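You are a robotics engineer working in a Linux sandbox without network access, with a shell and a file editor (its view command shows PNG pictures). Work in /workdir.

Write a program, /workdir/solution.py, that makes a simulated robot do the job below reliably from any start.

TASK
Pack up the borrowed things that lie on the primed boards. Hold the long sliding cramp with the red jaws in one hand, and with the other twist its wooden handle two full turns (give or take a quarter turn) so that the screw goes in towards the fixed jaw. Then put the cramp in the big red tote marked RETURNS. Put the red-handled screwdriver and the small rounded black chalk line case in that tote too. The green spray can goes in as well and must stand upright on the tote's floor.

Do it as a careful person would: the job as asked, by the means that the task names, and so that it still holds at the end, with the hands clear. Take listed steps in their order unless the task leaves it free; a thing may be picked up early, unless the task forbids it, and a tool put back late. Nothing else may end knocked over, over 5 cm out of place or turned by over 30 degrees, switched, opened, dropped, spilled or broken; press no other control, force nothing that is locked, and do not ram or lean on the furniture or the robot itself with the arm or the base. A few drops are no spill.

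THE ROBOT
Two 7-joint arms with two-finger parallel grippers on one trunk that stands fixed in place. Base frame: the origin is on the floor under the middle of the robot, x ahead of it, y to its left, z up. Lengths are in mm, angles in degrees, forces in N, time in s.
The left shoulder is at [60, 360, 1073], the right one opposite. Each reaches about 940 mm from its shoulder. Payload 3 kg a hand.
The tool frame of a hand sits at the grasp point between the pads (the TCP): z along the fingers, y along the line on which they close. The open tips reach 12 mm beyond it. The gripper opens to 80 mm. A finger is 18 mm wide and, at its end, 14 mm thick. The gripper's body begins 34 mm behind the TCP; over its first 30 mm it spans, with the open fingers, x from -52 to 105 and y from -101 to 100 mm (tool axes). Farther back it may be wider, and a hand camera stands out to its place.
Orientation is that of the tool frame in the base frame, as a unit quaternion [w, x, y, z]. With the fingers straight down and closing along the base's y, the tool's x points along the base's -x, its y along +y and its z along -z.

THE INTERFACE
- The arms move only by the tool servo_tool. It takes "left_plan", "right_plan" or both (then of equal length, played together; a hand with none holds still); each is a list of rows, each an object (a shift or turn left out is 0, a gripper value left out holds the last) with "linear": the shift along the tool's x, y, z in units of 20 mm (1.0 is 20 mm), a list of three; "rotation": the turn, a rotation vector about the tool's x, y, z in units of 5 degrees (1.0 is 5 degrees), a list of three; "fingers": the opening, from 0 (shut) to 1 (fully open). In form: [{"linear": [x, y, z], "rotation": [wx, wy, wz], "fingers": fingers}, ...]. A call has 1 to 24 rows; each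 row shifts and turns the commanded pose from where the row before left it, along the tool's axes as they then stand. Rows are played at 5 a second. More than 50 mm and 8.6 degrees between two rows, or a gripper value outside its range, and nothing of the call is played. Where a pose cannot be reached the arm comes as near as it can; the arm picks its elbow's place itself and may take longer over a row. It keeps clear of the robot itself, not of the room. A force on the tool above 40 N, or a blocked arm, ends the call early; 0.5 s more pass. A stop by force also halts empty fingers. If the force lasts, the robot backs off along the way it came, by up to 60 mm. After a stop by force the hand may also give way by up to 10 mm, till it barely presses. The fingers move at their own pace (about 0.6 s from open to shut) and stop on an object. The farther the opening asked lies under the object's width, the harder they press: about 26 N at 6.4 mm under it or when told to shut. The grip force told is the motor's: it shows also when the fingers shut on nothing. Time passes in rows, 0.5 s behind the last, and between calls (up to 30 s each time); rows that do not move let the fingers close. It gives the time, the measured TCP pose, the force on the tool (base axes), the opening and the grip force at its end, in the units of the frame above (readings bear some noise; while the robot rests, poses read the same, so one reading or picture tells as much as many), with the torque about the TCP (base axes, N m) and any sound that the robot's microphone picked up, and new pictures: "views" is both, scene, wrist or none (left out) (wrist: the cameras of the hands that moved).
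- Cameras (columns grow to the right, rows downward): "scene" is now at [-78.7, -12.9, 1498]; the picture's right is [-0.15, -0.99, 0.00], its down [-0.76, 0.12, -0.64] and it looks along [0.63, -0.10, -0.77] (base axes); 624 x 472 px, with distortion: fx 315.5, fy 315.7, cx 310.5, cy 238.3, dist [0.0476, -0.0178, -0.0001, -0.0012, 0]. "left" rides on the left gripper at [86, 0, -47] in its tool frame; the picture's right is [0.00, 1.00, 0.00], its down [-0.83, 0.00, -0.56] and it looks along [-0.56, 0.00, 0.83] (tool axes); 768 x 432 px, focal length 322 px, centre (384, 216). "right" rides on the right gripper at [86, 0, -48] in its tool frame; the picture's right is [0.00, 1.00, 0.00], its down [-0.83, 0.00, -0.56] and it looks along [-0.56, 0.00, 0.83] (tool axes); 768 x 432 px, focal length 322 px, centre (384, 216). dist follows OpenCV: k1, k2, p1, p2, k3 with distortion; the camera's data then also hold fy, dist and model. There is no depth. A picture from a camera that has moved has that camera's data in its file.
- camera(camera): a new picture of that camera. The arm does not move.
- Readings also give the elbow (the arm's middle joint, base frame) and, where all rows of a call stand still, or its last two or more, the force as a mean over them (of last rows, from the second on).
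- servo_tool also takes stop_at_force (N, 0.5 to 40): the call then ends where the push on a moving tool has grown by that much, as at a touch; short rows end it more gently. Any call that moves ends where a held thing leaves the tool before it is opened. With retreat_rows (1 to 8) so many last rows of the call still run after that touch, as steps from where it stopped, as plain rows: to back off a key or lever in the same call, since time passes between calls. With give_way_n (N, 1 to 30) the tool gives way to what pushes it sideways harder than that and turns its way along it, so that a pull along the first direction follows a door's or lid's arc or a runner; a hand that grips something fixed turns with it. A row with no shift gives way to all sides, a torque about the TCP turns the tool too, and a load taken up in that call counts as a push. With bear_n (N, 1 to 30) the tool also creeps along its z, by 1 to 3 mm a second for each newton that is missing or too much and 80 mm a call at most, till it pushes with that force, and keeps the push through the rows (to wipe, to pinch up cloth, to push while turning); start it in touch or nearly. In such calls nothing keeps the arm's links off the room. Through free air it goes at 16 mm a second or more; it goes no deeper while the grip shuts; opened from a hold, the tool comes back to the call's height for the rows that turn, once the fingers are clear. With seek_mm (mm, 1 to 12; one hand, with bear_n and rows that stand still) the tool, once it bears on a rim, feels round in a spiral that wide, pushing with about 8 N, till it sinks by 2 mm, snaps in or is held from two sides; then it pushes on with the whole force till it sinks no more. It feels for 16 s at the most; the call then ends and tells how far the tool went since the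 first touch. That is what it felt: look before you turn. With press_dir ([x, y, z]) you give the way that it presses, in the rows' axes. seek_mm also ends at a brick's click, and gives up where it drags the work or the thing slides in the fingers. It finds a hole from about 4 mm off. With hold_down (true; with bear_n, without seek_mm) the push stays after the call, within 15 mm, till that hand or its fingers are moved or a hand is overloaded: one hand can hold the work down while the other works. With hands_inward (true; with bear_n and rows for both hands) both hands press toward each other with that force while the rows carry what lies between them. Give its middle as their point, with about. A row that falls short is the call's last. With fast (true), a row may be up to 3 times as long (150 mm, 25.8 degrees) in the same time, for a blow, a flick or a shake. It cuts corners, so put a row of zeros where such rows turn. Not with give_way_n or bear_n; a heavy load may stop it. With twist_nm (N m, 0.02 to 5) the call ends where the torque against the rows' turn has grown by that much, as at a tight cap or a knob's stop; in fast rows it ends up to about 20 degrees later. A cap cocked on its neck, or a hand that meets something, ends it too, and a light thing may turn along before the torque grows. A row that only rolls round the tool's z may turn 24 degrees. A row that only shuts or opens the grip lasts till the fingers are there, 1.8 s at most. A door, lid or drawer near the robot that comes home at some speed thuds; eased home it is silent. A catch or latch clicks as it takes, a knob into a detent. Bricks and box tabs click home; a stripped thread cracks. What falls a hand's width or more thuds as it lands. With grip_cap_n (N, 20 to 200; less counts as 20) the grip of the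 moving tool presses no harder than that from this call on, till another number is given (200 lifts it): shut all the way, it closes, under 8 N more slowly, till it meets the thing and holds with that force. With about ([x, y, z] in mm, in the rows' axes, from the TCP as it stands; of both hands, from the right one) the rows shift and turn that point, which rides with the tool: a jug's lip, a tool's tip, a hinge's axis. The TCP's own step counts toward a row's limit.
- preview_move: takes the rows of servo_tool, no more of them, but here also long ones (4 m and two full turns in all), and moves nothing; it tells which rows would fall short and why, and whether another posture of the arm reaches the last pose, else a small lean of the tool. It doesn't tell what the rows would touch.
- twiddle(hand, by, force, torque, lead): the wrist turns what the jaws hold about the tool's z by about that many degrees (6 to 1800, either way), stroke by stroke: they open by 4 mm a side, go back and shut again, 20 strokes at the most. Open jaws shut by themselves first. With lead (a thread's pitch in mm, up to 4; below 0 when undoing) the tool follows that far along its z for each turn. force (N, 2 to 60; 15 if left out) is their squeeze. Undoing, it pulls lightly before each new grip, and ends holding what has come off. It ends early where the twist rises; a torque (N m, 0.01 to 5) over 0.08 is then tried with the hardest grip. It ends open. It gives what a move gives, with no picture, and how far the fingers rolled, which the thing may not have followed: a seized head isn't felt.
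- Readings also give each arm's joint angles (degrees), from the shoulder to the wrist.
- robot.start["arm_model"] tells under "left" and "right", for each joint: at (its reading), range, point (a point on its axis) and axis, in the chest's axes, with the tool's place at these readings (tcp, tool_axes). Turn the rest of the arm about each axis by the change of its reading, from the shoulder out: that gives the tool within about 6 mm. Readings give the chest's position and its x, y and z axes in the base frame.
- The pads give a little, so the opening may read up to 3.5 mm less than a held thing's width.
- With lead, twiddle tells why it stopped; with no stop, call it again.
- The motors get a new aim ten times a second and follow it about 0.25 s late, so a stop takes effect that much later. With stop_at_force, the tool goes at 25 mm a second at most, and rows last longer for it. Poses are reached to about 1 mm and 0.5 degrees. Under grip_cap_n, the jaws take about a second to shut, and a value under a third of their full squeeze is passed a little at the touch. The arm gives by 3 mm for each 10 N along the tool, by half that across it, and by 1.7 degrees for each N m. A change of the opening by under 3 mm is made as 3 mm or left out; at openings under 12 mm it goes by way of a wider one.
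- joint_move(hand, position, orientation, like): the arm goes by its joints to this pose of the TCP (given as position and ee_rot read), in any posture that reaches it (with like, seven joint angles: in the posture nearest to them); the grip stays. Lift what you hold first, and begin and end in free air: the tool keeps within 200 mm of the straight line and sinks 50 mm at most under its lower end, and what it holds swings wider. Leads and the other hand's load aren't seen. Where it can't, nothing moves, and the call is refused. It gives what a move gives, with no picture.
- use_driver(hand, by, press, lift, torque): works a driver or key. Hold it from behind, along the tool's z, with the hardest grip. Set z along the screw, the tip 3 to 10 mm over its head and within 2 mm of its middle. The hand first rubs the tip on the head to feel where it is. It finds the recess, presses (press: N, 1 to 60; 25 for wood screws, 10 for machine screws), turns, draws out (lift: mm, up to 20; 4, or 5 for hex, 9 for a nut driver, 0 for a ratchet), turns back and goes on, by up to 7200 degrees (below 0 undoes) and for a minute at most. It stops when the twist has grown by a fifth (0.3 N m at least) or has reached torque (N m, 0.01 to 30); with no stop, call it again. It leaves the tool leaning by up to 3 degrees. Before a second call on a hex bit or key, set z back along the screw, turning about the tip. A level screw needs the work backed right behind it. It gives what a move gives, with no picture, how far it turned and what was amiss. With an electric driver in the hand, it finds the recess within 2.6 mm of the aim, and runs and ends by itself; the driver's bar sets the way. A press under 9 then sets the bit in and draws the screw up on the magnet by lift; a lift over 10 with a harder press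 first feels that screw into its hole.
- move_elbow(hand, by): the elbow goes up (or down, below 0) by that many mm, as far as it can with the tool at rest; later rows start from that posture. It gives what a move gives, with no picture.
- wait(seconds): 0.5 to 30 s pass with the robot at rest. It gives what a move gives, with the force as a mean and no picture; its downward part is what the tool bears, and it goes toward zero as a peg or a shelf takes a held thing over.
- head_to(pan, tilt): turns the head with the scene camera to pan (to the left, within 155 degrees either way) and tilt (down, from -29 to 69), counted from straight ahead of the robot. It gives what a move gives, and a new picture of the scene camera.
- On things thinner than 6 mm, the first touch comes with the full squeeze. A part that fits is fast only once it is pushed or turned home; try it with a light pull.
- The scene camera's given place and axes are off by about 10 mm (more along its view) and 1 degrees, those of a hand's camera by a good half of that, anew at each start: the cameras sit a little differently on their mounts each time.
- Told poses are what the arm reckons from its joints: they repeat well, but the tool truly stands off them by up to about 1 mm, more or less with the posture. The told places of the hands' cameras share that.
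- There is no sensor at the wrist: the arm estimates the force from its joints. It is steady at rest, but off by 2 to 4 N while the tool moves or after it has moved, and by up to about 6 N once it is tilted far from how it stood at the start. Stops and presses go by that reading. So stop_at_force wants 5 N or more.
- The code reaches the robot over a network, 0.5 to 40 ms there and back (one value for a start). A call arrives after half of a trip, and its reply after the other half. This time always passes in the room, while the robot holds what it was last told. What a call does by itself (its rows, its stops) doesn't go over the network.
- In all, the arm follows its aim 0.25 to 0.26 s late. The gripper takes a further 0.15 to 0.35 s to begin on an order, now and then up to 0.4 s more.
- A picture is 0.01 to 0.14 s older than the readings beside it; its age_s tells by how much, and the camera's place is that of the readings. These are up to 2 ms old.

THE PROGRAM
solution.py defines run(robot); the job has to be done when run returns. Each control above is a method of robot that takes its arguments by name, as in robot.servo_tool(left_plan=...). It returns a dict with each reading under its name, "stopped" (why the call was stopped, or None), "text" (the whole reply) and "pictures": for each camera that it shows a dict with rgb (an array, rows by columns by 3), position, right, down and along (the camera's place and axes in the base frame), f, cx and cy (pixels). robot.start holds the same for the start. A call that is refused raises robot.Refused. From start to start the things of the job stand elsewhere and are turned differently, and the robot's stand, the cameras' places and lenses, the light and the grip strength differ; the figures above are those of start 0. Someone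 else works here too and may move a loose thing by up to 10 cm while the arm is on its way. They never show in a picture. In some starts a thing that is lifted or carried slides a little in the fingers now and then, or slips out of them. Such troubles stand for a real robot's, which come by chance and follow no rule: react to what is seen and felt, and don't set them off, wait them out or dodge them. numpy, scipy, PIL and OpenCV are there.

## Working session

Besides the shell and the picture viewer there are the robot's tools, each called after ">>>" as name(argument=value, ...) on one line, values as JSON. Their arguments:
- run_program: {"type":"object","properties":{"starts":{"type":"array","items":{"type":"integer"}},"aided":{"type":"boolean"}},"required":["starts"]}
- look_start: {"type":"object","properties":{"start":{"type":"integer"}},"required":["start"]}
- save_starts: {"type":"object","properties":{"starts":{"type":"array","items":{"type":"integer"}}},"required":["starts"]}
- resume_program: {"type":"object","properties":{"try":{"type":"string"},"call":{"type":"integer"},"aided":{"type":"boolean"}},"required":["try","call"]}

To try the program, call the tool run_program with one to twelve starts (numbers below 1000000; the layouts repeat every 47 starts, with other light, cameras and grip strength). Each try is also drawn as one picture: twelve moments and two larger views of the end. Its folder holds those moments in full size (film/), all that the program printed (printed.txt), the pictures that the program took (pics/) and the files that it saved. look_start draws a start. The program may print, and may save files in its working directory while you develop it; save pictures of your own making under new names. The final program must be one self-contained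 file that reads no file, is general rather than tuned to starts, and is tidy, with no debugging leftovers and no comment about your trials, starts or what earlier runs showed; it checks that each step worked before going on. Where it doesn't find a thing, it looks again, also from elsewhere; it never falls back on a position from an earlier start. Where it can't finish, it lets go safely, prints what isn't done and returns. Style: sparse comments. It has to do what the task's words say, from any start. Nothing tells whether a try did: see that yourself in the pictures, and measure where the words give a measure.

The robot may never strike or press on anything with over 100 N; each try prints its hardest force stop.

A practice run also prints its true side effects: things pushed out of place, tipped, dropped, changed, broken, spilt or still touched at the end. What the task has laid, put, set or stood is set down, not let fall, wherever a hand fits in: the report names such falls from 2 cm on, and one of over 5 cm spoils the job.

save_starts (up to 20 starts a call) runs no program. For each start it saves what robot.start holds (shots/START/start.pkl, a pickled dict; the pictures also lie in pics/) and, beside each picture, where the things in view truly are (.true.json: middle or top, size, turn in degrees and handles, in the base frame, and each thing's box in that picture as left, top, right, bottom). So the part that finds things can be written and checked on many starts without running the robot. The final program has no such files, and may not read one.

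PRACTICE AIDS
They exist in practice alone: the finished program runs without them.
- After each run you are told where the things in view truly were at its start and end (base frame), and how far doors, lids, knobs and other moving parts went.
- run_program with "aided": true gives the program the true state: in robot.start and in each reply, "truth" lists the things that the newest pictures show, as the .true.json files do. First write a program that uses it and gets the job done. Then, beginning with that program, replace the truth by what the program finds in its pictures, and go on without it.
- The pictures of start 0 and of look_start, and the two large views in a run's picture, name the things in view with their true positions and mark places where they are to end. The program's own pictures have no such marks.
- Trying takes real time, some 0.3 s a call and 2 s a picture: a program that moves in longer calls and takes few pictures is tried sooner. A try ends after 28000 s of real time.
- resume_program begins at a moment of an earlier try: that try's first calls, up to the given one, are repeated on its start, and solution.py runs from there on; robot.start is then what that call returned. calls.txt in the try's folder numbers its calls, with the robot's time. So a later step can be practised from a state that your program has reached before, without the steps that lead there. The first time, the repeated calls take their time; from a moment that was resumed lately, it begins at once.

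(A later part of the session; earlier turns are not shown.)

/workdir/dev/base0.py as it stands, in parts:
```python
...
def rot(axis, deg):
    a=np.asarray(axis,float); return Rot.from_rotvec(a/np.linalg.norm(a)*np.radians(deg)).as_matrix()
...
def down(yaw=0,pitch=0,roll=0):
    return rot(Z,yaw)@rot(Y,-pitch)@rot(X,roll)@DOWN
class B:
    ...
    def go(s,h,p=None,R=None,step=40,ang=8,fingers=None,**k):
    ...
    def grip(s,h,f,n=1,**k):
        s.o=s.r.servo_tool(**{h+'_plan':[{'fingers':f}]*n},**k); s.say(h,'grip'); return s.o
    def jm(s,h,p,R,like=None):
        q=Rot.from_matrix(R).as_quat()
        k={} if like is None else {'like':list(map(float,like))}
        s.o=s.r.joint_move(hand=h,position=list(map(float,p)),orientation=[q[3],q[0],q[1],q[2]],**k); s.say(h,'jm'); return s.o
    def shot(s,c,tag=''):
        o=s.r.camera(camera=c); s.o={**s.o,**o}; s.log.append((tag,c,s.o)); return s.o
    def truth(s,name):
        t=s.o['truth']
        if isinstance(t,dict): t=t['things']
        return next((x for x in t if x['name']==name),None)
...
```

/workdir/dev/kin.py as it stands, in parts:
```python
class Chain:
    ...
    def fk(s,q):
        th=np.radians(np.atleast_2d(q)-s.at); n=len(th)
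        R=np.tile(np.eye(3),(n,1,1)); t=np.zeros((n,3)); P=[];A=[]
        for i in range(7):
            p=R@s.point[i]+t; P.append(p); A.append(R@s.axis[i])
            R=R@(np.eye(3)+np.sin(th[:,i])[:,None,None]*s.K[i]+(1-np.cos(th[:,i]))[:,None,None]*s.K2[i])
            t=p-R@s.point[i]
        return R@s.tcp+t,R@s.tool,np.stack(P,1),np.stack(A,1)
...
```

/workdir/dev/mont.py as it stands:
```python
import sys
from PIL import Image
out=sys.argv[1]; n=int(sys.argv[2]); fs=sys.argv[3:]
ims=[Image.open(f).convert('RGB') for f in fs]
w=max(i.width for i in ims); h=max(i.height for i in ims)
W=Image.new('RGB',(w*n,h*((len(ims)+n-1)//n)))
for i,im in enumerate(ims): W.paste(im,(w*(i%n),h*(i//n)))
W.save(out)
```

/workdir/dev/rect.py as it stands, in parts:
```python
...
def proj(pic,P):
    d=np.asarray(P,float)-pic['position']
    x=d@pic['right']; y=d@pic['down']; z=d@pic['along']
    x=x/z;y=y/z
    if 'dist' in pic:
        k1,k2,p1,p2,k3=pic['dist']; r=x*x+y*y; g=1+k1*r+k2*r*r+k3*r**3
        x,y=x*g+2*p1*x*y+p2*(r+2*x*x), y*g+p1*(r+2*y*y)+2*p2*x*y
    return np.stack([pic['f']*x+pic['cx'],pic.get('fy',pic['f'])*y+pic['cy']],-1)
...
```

>>> run_program(starts=[0], aided=true)

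```text
start 0: the program ran to its end; ended at 89 s after 68 calls; force stops 0; side effects: sliding cramp1 is still touched; picture: runs/011_start0/film.png
truly, at the start (base frame, mm): sliding cramp middle [400.0, 233.0, 823.0], turned 172.0 degrees; sliding cramp handle middle [275.0, 278.0, 823.0], turned to 0.0 degrees (shut 0.0, open 2880.0); returns tote middle [680.0, -210.0, 912.0], turned -90.0 degrees; screwdriver middle [665.0, 155.0, 825.0], turned 102.0 degrees; black chalk line middle [839.0, 47.0, 834.0], turned 171.0 degrees; primer spray can middle [786.0, 210.0, 902.0], turned -129.0 degrees; tote top [680.0, -210.0, 816.0], turned -90.0 degrees
truly, at the end (base frame, mm): sliding cramp middle [404.0, 92.0, 1056.0], turned 107.0 degrees; sliding cramp handle middle [387.0, 217.0, 1080.0], turned to 722.9 degrees (shut 0.0, open 2880.0); returns tote middle [680.0, -210.0, 912.0], turned -90.0 degrees; screwdriver middle [670.0, 156.0, 824.0], turned 102.0 degrees; black chalk line middle [839.0, 47.0, 834.0], turned 171.0 degrees; primer spray can middle [786.0, 210.0, 902.0], turned -129.0 degrees; sliding cramp pad middle [411.0, 137.0, 1077.0], slid to 4.0 (shut 0.0, open 16.0); sliding cramp jaw middle [387.0, 149.0, 1058.0], slid to 0.7 (shut 0.0, open 205.0)
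truly, parts that move: sliding cramp handle turns from 0 (shut) to 2880 (open) degrees: 0 at the start, 0 to 723.1 on the way, 722.9 at the end; sliding cramp pad slides from 0 (shut) to 16 (open) mm: 0 at the start, 0 to 4 on the way, 4 at the end; sliding cramp jaw slides from 0 (shut) to 205 (open) mm: 0 at the start, 0 to 0.7 on the way, 0.7 at the end
er [-166.4  -58.4    2.6] [100.  -0.   0.] 0.0 FL [-1.7, -1.2, 1.3] FR [2.4, -1.4, -6.3] 80.1 None
high 14.3 turn 0.0 handle in holder [-166.5  -58.     3.2] [100.  -0.   0.] 0.0 FL [-1.1, -1.5, 1.2] FR [1.6, -0.3, -7.6] 80.1 None
posed 16.9 turn 0.0 handle in holder [-167.3  -58.    11.3] [100.  -0.  -0.] 0.0 FL [-1.3, -1.3, 2.1] FR [1.0, -0.7, -5.8] 80.1 None
at 23.8 turn -0.0 handle in holder [-166.9  -58.5   11.2] [100.   0.  -1.] 0.0 FL [1.1, -3.3, 1.0] FR [-0.2, -0.6, -6.5] 36.4 None
shut 25.3 turn 0.1 handle in holder [-166.8  -58.6    5.4] [100.   0.   3.] -0.0 FL [1.8, -5.2, 1.1] FR [0.4, -0.2, -4.6] 19.5 None
turned 28.2 turn 91.7 handle in holder [-166.7  -58.6    1.5] [100.  -0.   5.] -0.0 FL [-0.2, -0.5, 2.7] FR [-2.2, 0.3, -2.1] 19.2 None
shut 33.5 turn 91.8 handle in holder [-166.4  -57.4    2.8] [100.   0.   4.] 0.1 FL [1.8, -3.2, 1.1] FR [0.6, 0.0, -4.1] 19.2 None
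turned 36.5 turn 182.7 handle in holder [-166.5  -57.5    3.5] [101.  -0.   4.] 0.2 FL [0.8, 2.2, 0.5] FR [-2.4, -2.0, -5.7] 19.2 None
open 37.8 turn 182.5 handle in holder [-166.   -58.7    3.5] [100.  -0.   4.] 0.2 FL [-3.4, 0.0, 0.6] FR [0.6, -0.3, -4.7] 36.1 None
turned 45.5 turn 272.3 handle in holder [-165.5  -58.1    1.6] [100.  -1.   4.] 0.2 FL [-0.2, 2.0, 1.3] FR [-3.2, -1.0, -5.1] 19.2 None
turned 54.2 turn 362.0 handle in holder [-164.7  -57.4    2.5] [100.  -1.   4.] 0.3 FL [0.3, 1.6, 2.6] FR [-2.1, -1.2, -3.8] 19.2 None
open 55.4 turn 362.2 handle in holder [-164.9  -58.3    2. ] [100.   0.   4.] 0.3 FL [-1.6, 0.9, 3.1] FR [1.3, -0.2, -3.8] 36.1 None
turned 62.3 turn 452.2 handle in holder [-165.   -58.2    1.2] [100.   0.   5.] 0.4 FL [1.4, 2.1, 1.9] FR [-2.8, 0.8, -5.6] 19.2 None
turned 70.4 turn 542.5 handle in holder [-163.5  -57.9    2.1] [100.  -1.   4.] 0.5 FL [0.6, 2.1, 1.4] FR [-2.4, 0.7, -4.1] 19.2 None
open 71.6 turn 542.6 handle in holder [-163.8  -58.1    1.9] [100.   0.   4.] 0.5 FL [-2.1, 0.7, 1.5] FR [0.0, 1.4, -6.0] 36.4 None
turned 78.6 turn 632.4 handle in holder [-163.8  -57.5    2.2] [100.  -1.   4.] 0.6 FL [-0.8, 0.8, 1.5] FR [-3.9, -1.5, -4.7] 19.2 None
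turned 86.8 turn 723.1 handle in holder [-163.   -57.5    2.3] [100.  -0.   5.] 0.7 FL [0.3, 2.0, 2.7] FR [-3.1, -1.2, -3.7] 19.2 None
open 87.7 turn 722.9 handle in holder [-162.7  -57.9    3. ] [100.   0.   4.] 0.7 FL [-1.9, 1.1, 2.6] FR [0.2, 0.5, -3.2] 36.1 None
end 89.4 turn 722.9 handle in holder [-162.4  -58.     3.2] [100.   0.   4.] 0.7 FL [-1.2, 1.0, 1.2] FR [0.6, 1.0, -4.2] 36.1 None
```

```bash
cd /workdir; python3 dev/mont.py pics/a.png 2 $(ls runs/011_start0/pics/*left.png | tail -3) $(ls runs/011_start0/pics/*scene.png | tail -4|head -1); head -3 runs/011_start0/printed.txt
```

```text
None
lift 12.6 turn 0.0 handle in holder [-166.4  -58.4    2.6] [100.  -0.   0.] 0.0 FL [-1.7, -1.2, 1.3] FR [2.4, -1.4, -6.3] 80.1 None
high 14.3 turn 0.0 handle in holder [-166.5  -58.     3.2] [100.  -0.   0.] 0.0 FL [-1.1, -1.5, 1.2] FR [1.6, -0.3, -7.6] 80.1 None
```

View /workdir/pics/a.png

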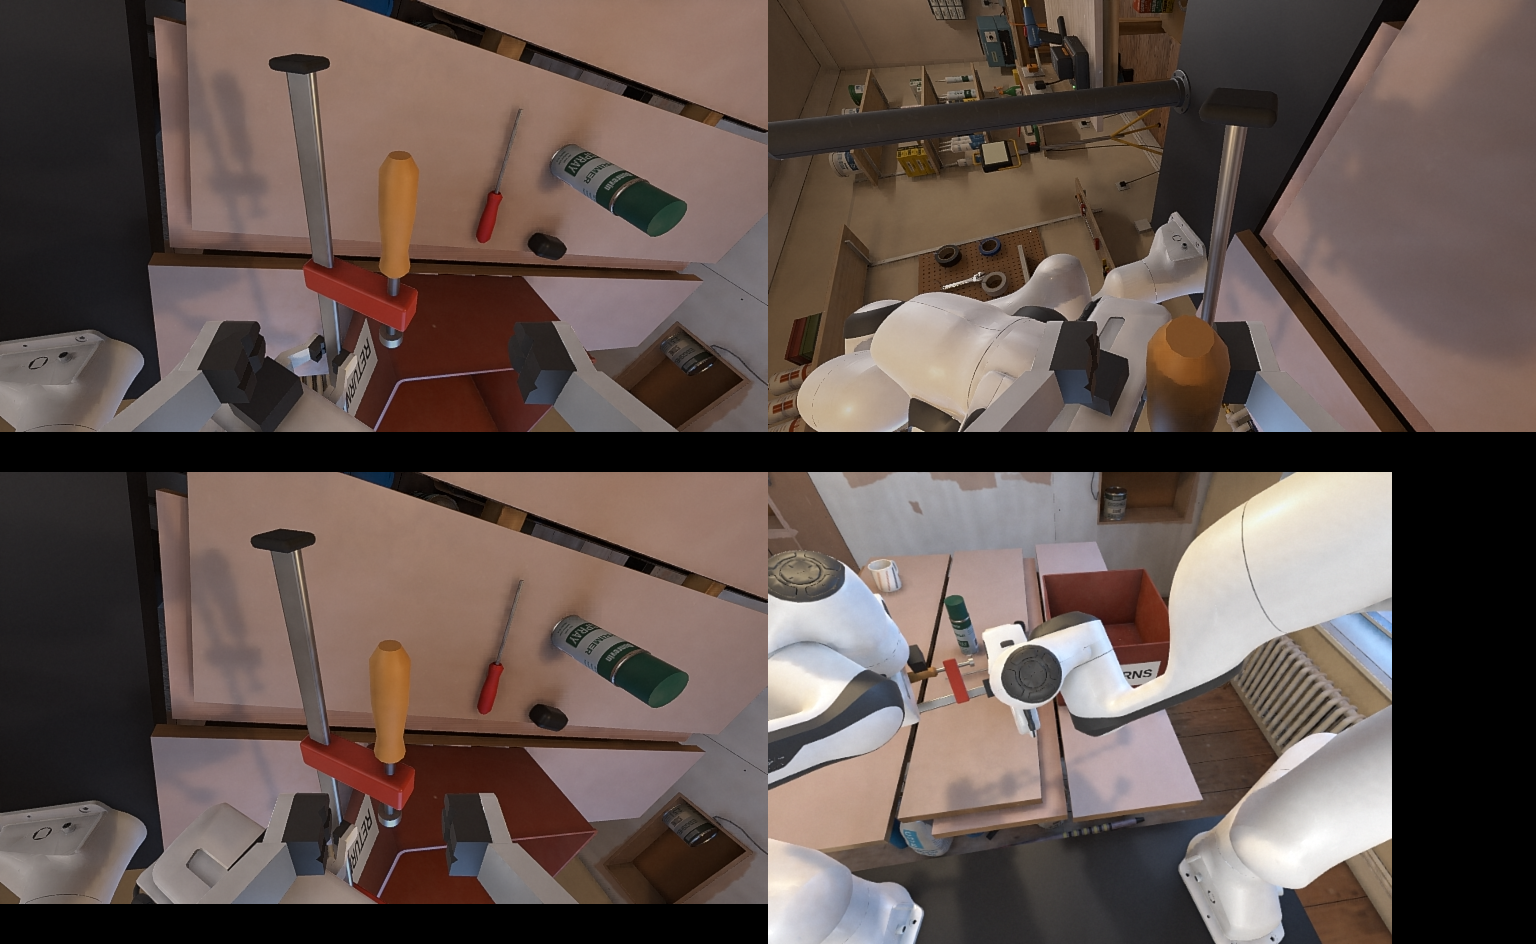

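```bash
cd /workdir/dev && cat > e5.py <<'E'
def state(b,tag):
    b.shot('scene'); c=b.truth('sliding cramp'); h=b.truth('sliding cramp handle'); t=b.truth('returns tote')
    p,R=b.pose('right')
    if not h:
        b.shot('left'); c=b.truth('sliding cramp'); h=b.truth('sliding cramp handle')
    print(tag,b.o['t'],p,c and (c['centre'],c['yaw'],c['tilt'],c['foot_top_z']),h and (h['now'],R.T@(np.array(h['centre'])-p)),t and (t['centre'],t['yaw']),'FR',b.o['right_contact_force'],b.o['right_width'],b.o['stopped'])
def run(robot):
    b=B(robot); b.verbose=False
    c=b.truth('sliding cramp'); P=np.array(c['centre']); Rc=rot(Z,c['yaw']); T=np.array(b.truth('returns tote')['centre'])*[1,1,0]+[0,0,816]
    Th=np.array([-X,Y,-Z]).T; G=np.array([-36,30,2.5])
    b.go('left',[450,480,1250],down())
    g=P+Rc@G
    b.jm('right',g+[0,0,250],Rc@Th,[20,0,30,110,0,80,-140])
    for k in range(3):
        b.go('right',g+[0,0,40],fingers=0.55)
        b.go('right',g,step=10)
        b.grip('right',0)
        b.go('right',g+[0,0,30],step=10); state(b,'lift')
        if b.o['right_width']>10: break
    b.go('right',g+[0,0,330])
    b.go('right',[500,-50,1160],rot(Z,110)@Th)
    pts=np.array([[u,v,w] for u,vs,ws in [(-210.5,(-42.5,39.5),11),(210.5,(18,42),9)] for v in vs for w in (-ws,ws)])
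    def pose(pitch,gap,h):
        R=rot(Z,35.8)@rot(Y,-pitch); q=pts@R.T
        if gap is None: o=np.r_[-(q.min(0)+q.max(0))[:2]/2,h-q[:,2].min()]
        else: o=np.array([-176+gap,-156+gap,h])-q.min(0)
        return T+o+R@G,R@Th
    p,R=pose(26,None,230); b.go('right',p,R); state(b,'over'); b.shot('right')
    b.jm('left',[720,150,1250],down(-90,30),[20,20,20,90,0,100,-70]); b.shot('left')
    for k,a in enumerate([(26,None,15),(26,1,4),(26,1,0),(20,1,0),(15,1,0),(12,1,0),(10,1,0),(8,1,0),(6,1,0),(4,1,0)]):
        p,R=pose(*a); b.go('right',p,R,step=20 if k==0 else 4,ang=1.5,**({'stop_at_force':12} if k else {})); state(b,a)
        if b.o['stopped']: break
    b.shot('left')
    b.grip('right',0.45,2); state(b,'open')
    p,R=b.pose('right'); b.go('right',p-R[:,2]*30); b.go('right',[600,-210,1200],down()); b.shot('right'); state(b,'end')
E
cat base0.py e5.py > ../solution.py
```

```text
(no output)
```

>>> run_program(starts=[2], aided=true)

```text
start 2: the program ran to its end; ended at 44 s after 41 calls; force stops 0; side effects: none; picture: runs/012_start2/film.png
truly, at the start (base frame, mm): sliding cramp middle [417.0, 103.0, 823.0], turned -175.0 degrees; sliding cramp handle middle [284.0, 120.0, 823.0], turned to 0.0 degrees (shut 0.0, open 2880.0); returns tote middle [680.0, -210.0, 912.0], turned -90.0 degrees; screwdriver middle [649.0, 271.0, 825.0], turned -168.0 degrees; black chalk line middle [814.0, 83.0, 834.0], turned 33.0 degrees; primer spray can middle [814.0, 298.0, 902.0], turned -175.0 degrees; tote top [680.0, -210.0, 816.0], turned -90.0 degrees
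truly, at the end (base frame, mm): sliding cramp middle [704.0, -207.0, 870.0], turned 37.0 degrees; sliding cramp handle middle [822.0, -154.0, 897.0], turned to 0.0 degrees (shut 0.0, open 2880.0); returns tote middle [686.0, -208.0, 912.0], turned -89.0 degrees; screwdriver middle [651.0, 266.0, 824.0], turned -168.0 degrees; black chalk line middle [814.0, 83.0, 834.0], turned 33.0 degrees; primer spray can middle [814.0, 298.0, 902.0], turned -175.0 degrees; sliding cramp jaw middle [751.0, -173.0, 883.0], slid to 0.7 (shut 0.0, open 205.0); sliding cramp pad middle [757.0, -203.0, 880.0], slid to 0.0 (shut 0.0, open 16.0)
truly, parts that move: sliding cramp handle turns from 0 (shut) to 2880 (open) degrees: 0 at the start, 0 to 0 on the way, 0 at the end; sliding cramp pad slides from 0 (shut) to 16 (open) mm: 0 at the start, 0 to 0 on the way, 0 at the end; sliding cramp jaw slides from 0 (shut) to 205 (open) mm: 0 at the start, 0 to 0.7 on the way, 0.7 at the end
.2] 17.9 None
over 20.3 [ 650.  -205.8 1134.7] ([696.0, -210.0, 1148.0], 35.0, 26, [1044.0, 1252.0]) (0.0, array([-168.3,  -58. ,    3.7])) ([680.0, -210.0, 912.0], -90.0) FR [-1.4, 0.9, -5.4] 17.9 None
(26, None, 15) 25.8 [ 653.  -204.5  919.2] ([699.0, -209.0, 933.0], 36.0, 26, [830.0, 1035.0]) (0.0, array([-168.4,  -57.6,    3.3])) ([680.0, -210.0, 912.0], -90.0) FR [-2.0, 1.1, -5.5] 17.9 None
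(26, 1, 4) 27.4 [ 641.6 -212.5  908.9] ([688.0, -216.0, 922.0], 36.0, 26, [820.0, 1025.0]) (0.0, array([-167.6,  -58.1,    3.8])) ([680.0, -210.0, 912.0], -90.0) FR [-0.7, 0.0, -6.5] 17.9 None
(26, 1, 0) 28.4 [ 640.6 -211.7  904.9] ([687.0, -215.0, 918.0], 36.0, 26, [816.0, 1021.0]) (0.0, array([-168.3,  -57.7,    3. ])) ([680.0, -210.0, 912.0], -90.0) FR [-1.0, -0.1, -5.9] 17.9 None
(20, 1, 0) 30.0 [ 647.6 -208.   892.6] ([695.0, -211.0, 903.0], 36.0, 21, [817.0, 990.0]) (0.0, array([-168.4,  -57.5,    3.1])) ([684.0, -210.0, 912.0], -90.0) FR [1.8, 1.1, -4.9] 17.9 None
(15, 1, 0) 31.2 [ 649.7 -207.9  892.4] ([697.0, -210.0, 903.0], 37.0, 21, [817.0, 990.0]) (0.0, array([-168.1,  -58. ,    3.2])) ([685.0, -211.0, 912.0], -90.0) FR [0.1, 0.4, -6.4] 17.9 None
(12, 1, 0) 32.5 [ 653.8 -205.6  889.7] ([701.0, -208.0, 900.0], 37.0, 20, [817.0, 982.0]) (0.0, array([-167.3,  -57.6,    2.5])) ([690.0, -209.0, 912.0], -90.0) FR [-0.9, -0.3, -5.4] 17.9 None
(10, 1, 0) 33.8 [ 657.3 -205.2  888.3] ([704.0, -207.0, 898.0], 37.0, 20, [816.0, 979.0]) (0.0, array([-167.7,  -57.5,    1.9])) ([692.0, -209.0, 912.0], -89.0) FR [-2.2, -0.7, -4.6] 17.9 None
(8, 1, 0) 35.5 [ 657.2 -205.6  875.9] ([705.0, -208.0, 882.0], 37.0, 15, [816.0, 949.0]) (0.0, array([-167.5,  -57.8,    1. ])) ([688.0, -209.0, 912.0], -89.0) FR [-1.0, 1.5, -6.7] 17.9 None
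(6, 1, 0) 37.2 [ 655.  -205.4  866.4] ([703.0, -207.0, 871.0], 36.0, 12, [816.0, 926.0]) (0.0, array([-168. ,  -57.6,    0.5])) ([685.0, -208.0, 912.0], -89.0) FR [-1.0, 0.4, -4.0] 17.9 None
(4, 1, 0) 38.5 [ 654.5 -205.7  865.8] ([703.0, -208.0, 870.0], 37.0, 12, [816.0, 925.0]) (0.0, array([-167.7,  -57. ,   -2. ])) ([685.0, -208.0, 912.0], -89.0) FR [-1.4, -0.2, -6.6] 17.9 None
open 40.5 [ 655.3 -206.4  866.5] ([704.0, -207.0, 870.0], 37.0, 12, [816.0, 925.0]) (0.0, array([-168.1,  -56.5,   -1.2])) ([686.0, -208.0, 912.0], -89.0) FR [-0.8, 1.1, -0.2] 35.8 None
end 43.4 [ 598.6 -211.3 1200.4] ([704.0, -207.0, 870.0], 37.0, 12, [816.0, 925.0]) (0.0, array([-221.5,   57.7,  304.7])) ([686.0, -208.0, 912.0], -89.0) FR [0.2, -0.8, -0.4] 35.8 None
```

```bash
cd /workdir; python3 dev/mont.py pics/a.png 2 $(ls runs/012_start2/pics/*left.png | tail -2) $(ls runs/012_start2/pics/*right.png | tail -2) runs/012_start2/film/0[78]*
```

```text
(no output)
```

View /workdir/pics/a.png

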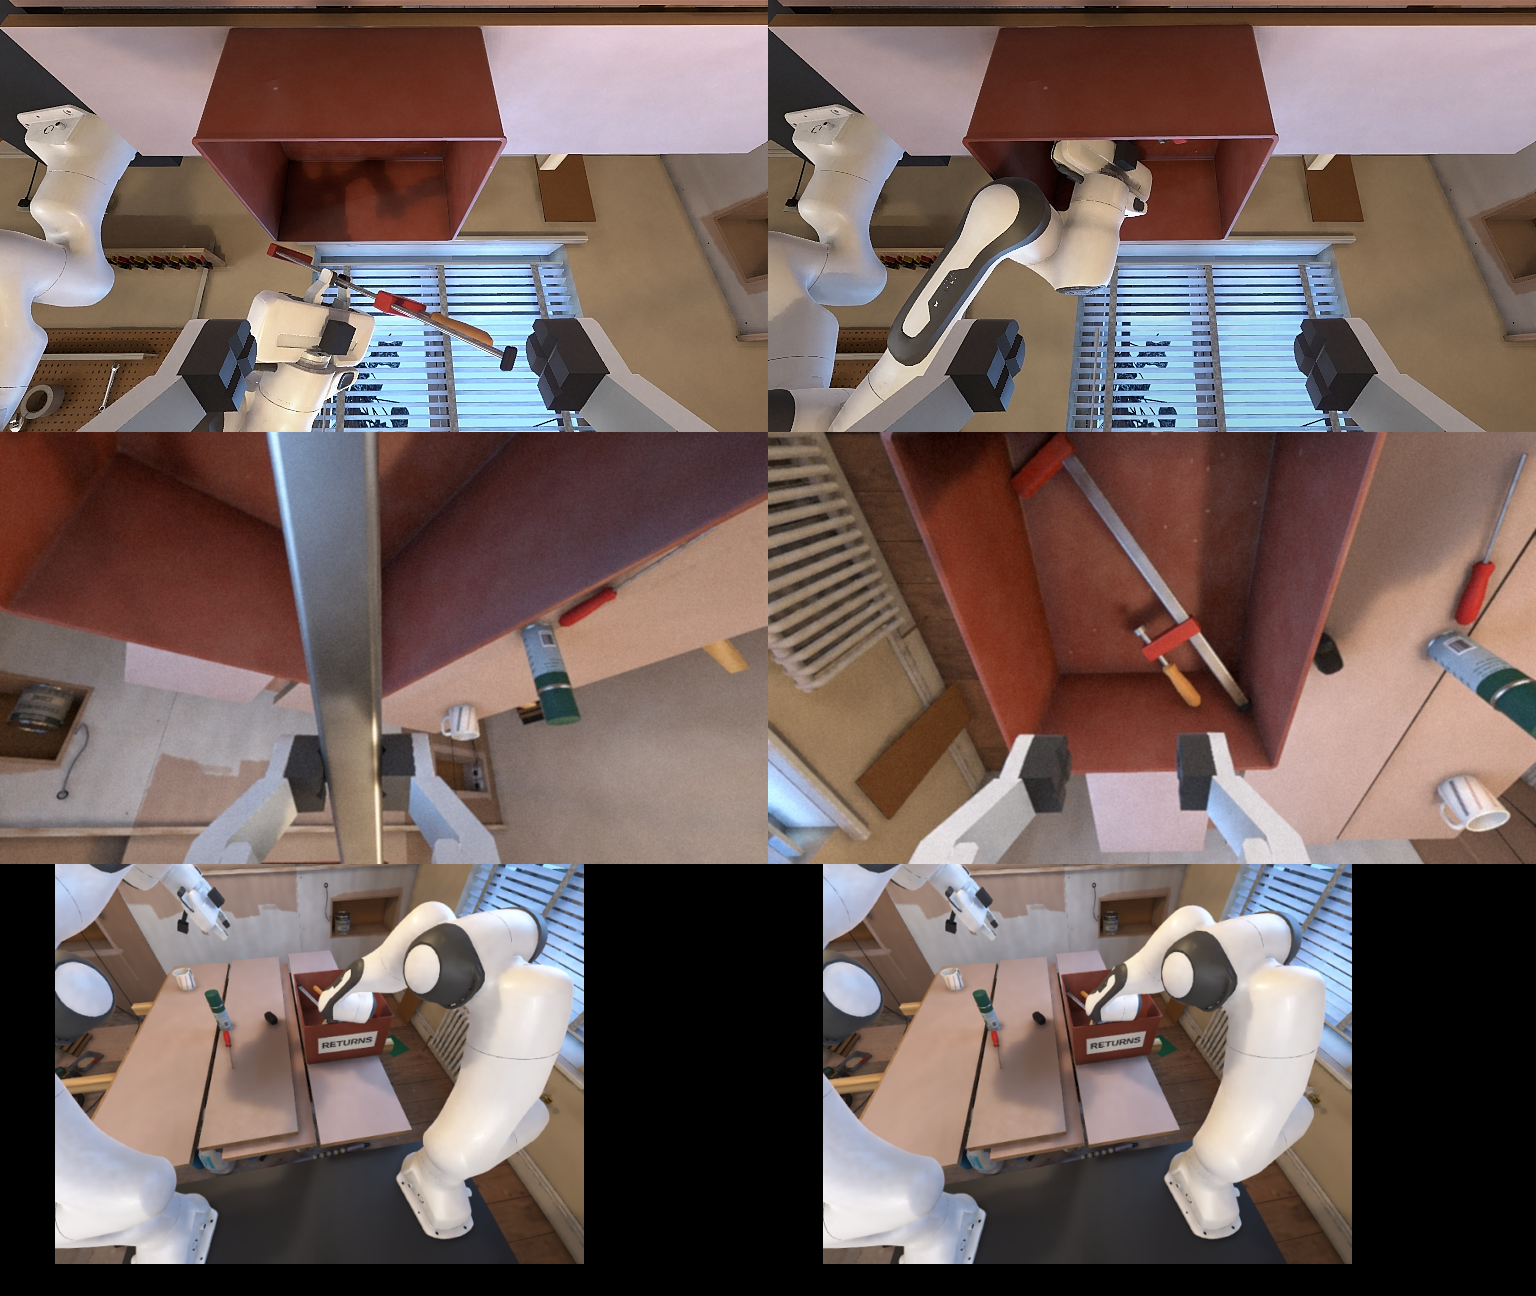

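```bash
cd /workdir/dev && cat > t3.py <<'E'
exec(open('base0.py').read()); exec(open('kin.py').read())
from rect import proj
d=pickle.load(open('../shots/0/start.pkl','rb'))
C={h:Chain(d['arm_model'][h],np.array(d['chest position'])) for h in ['left','right']}
FORE=np.array([[0,0,52],[0,40,52],[0,82,50],[45,95,36],[80,90,32],[115,82,33],[150,68,38],[185,45,48],[225,5,58],[290,0,60]],float)
HAND=np.array([[0,0,z,46] for z in (-135,-165,-195,-225,-255)]+[[0,y,z,26] for y in (-78,-40,0,40,78) for z in (-58,-85)]+[[92,0,-62,22],[60,0,-78,10],[-36,0,-60,22],[0,-65,-130,25]],float)
def spheres(c,q):
    p,R,P,A=c.fk(q); p,R,P,A=p[0],R[0],P[0],A[0]
    back=A[4]*np.sign(A[4]@(P[3]-P[4]))
    S=[np.c_[p+HAND[:,:3]@R.T,HAND[:,3]],np.c_[P[4]+FORE[:,:1]*back+FORE[:,1:2]*A[5],FORE[:,2]]]
    S.append([[*((P[4]+p-207*R[:,2])/2),50],[*(P[3]+45*A[3]),60],[*(P[3]-45*A[3]),60]])
    return np.vstack(S)
L=pickle.load(open('../runs/005_start0/log.pkl','rb'))
out=[]
for tag,c,o in L:
    if tag in('hand1','hand2') or (c=='scene' and len(out)<4):
        pic=o['pictures'][c]; k=2
        im=cv2.resize(np.clip(pic['rgb']*1.2,0,255).astype(np.uint8),None,fx=k,fy=k,interpolation=cv2.INTER_CUBIC)
        for s in np.vstack([spheres(C['right'],o['right_joint angles'])]+([spheres(C['left'],o['left_joint angles'])] if c=='scene' else [])):
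            v=s[:3]-pic['position']; n=v/np.linalg.norm(v); a=np.cross(n,Z); a/=np.linalg.norm(a); b=np.cross(n,a); t=np.linspace(0,6.28,30)[:,None]
            if v@pic['along']<100: continue
            cv2.polylines(im,[(proj(pic,s[:3]+s[3]*(np.cos(t)*a+np.sin(t)*b))*k+.5).astype(np.int32)],True,(0,255,0),1)
        out.append(im[100:860,200:1100] if c=='left' else im[0:760,200:1100])
cv2.imwrite('../pics/a.png',np.vstack([np.hstack(out[:2]),np.hstack(out[2:4])])[...,::-1])
E
python3 t3.py
```

```text
(no output)
```

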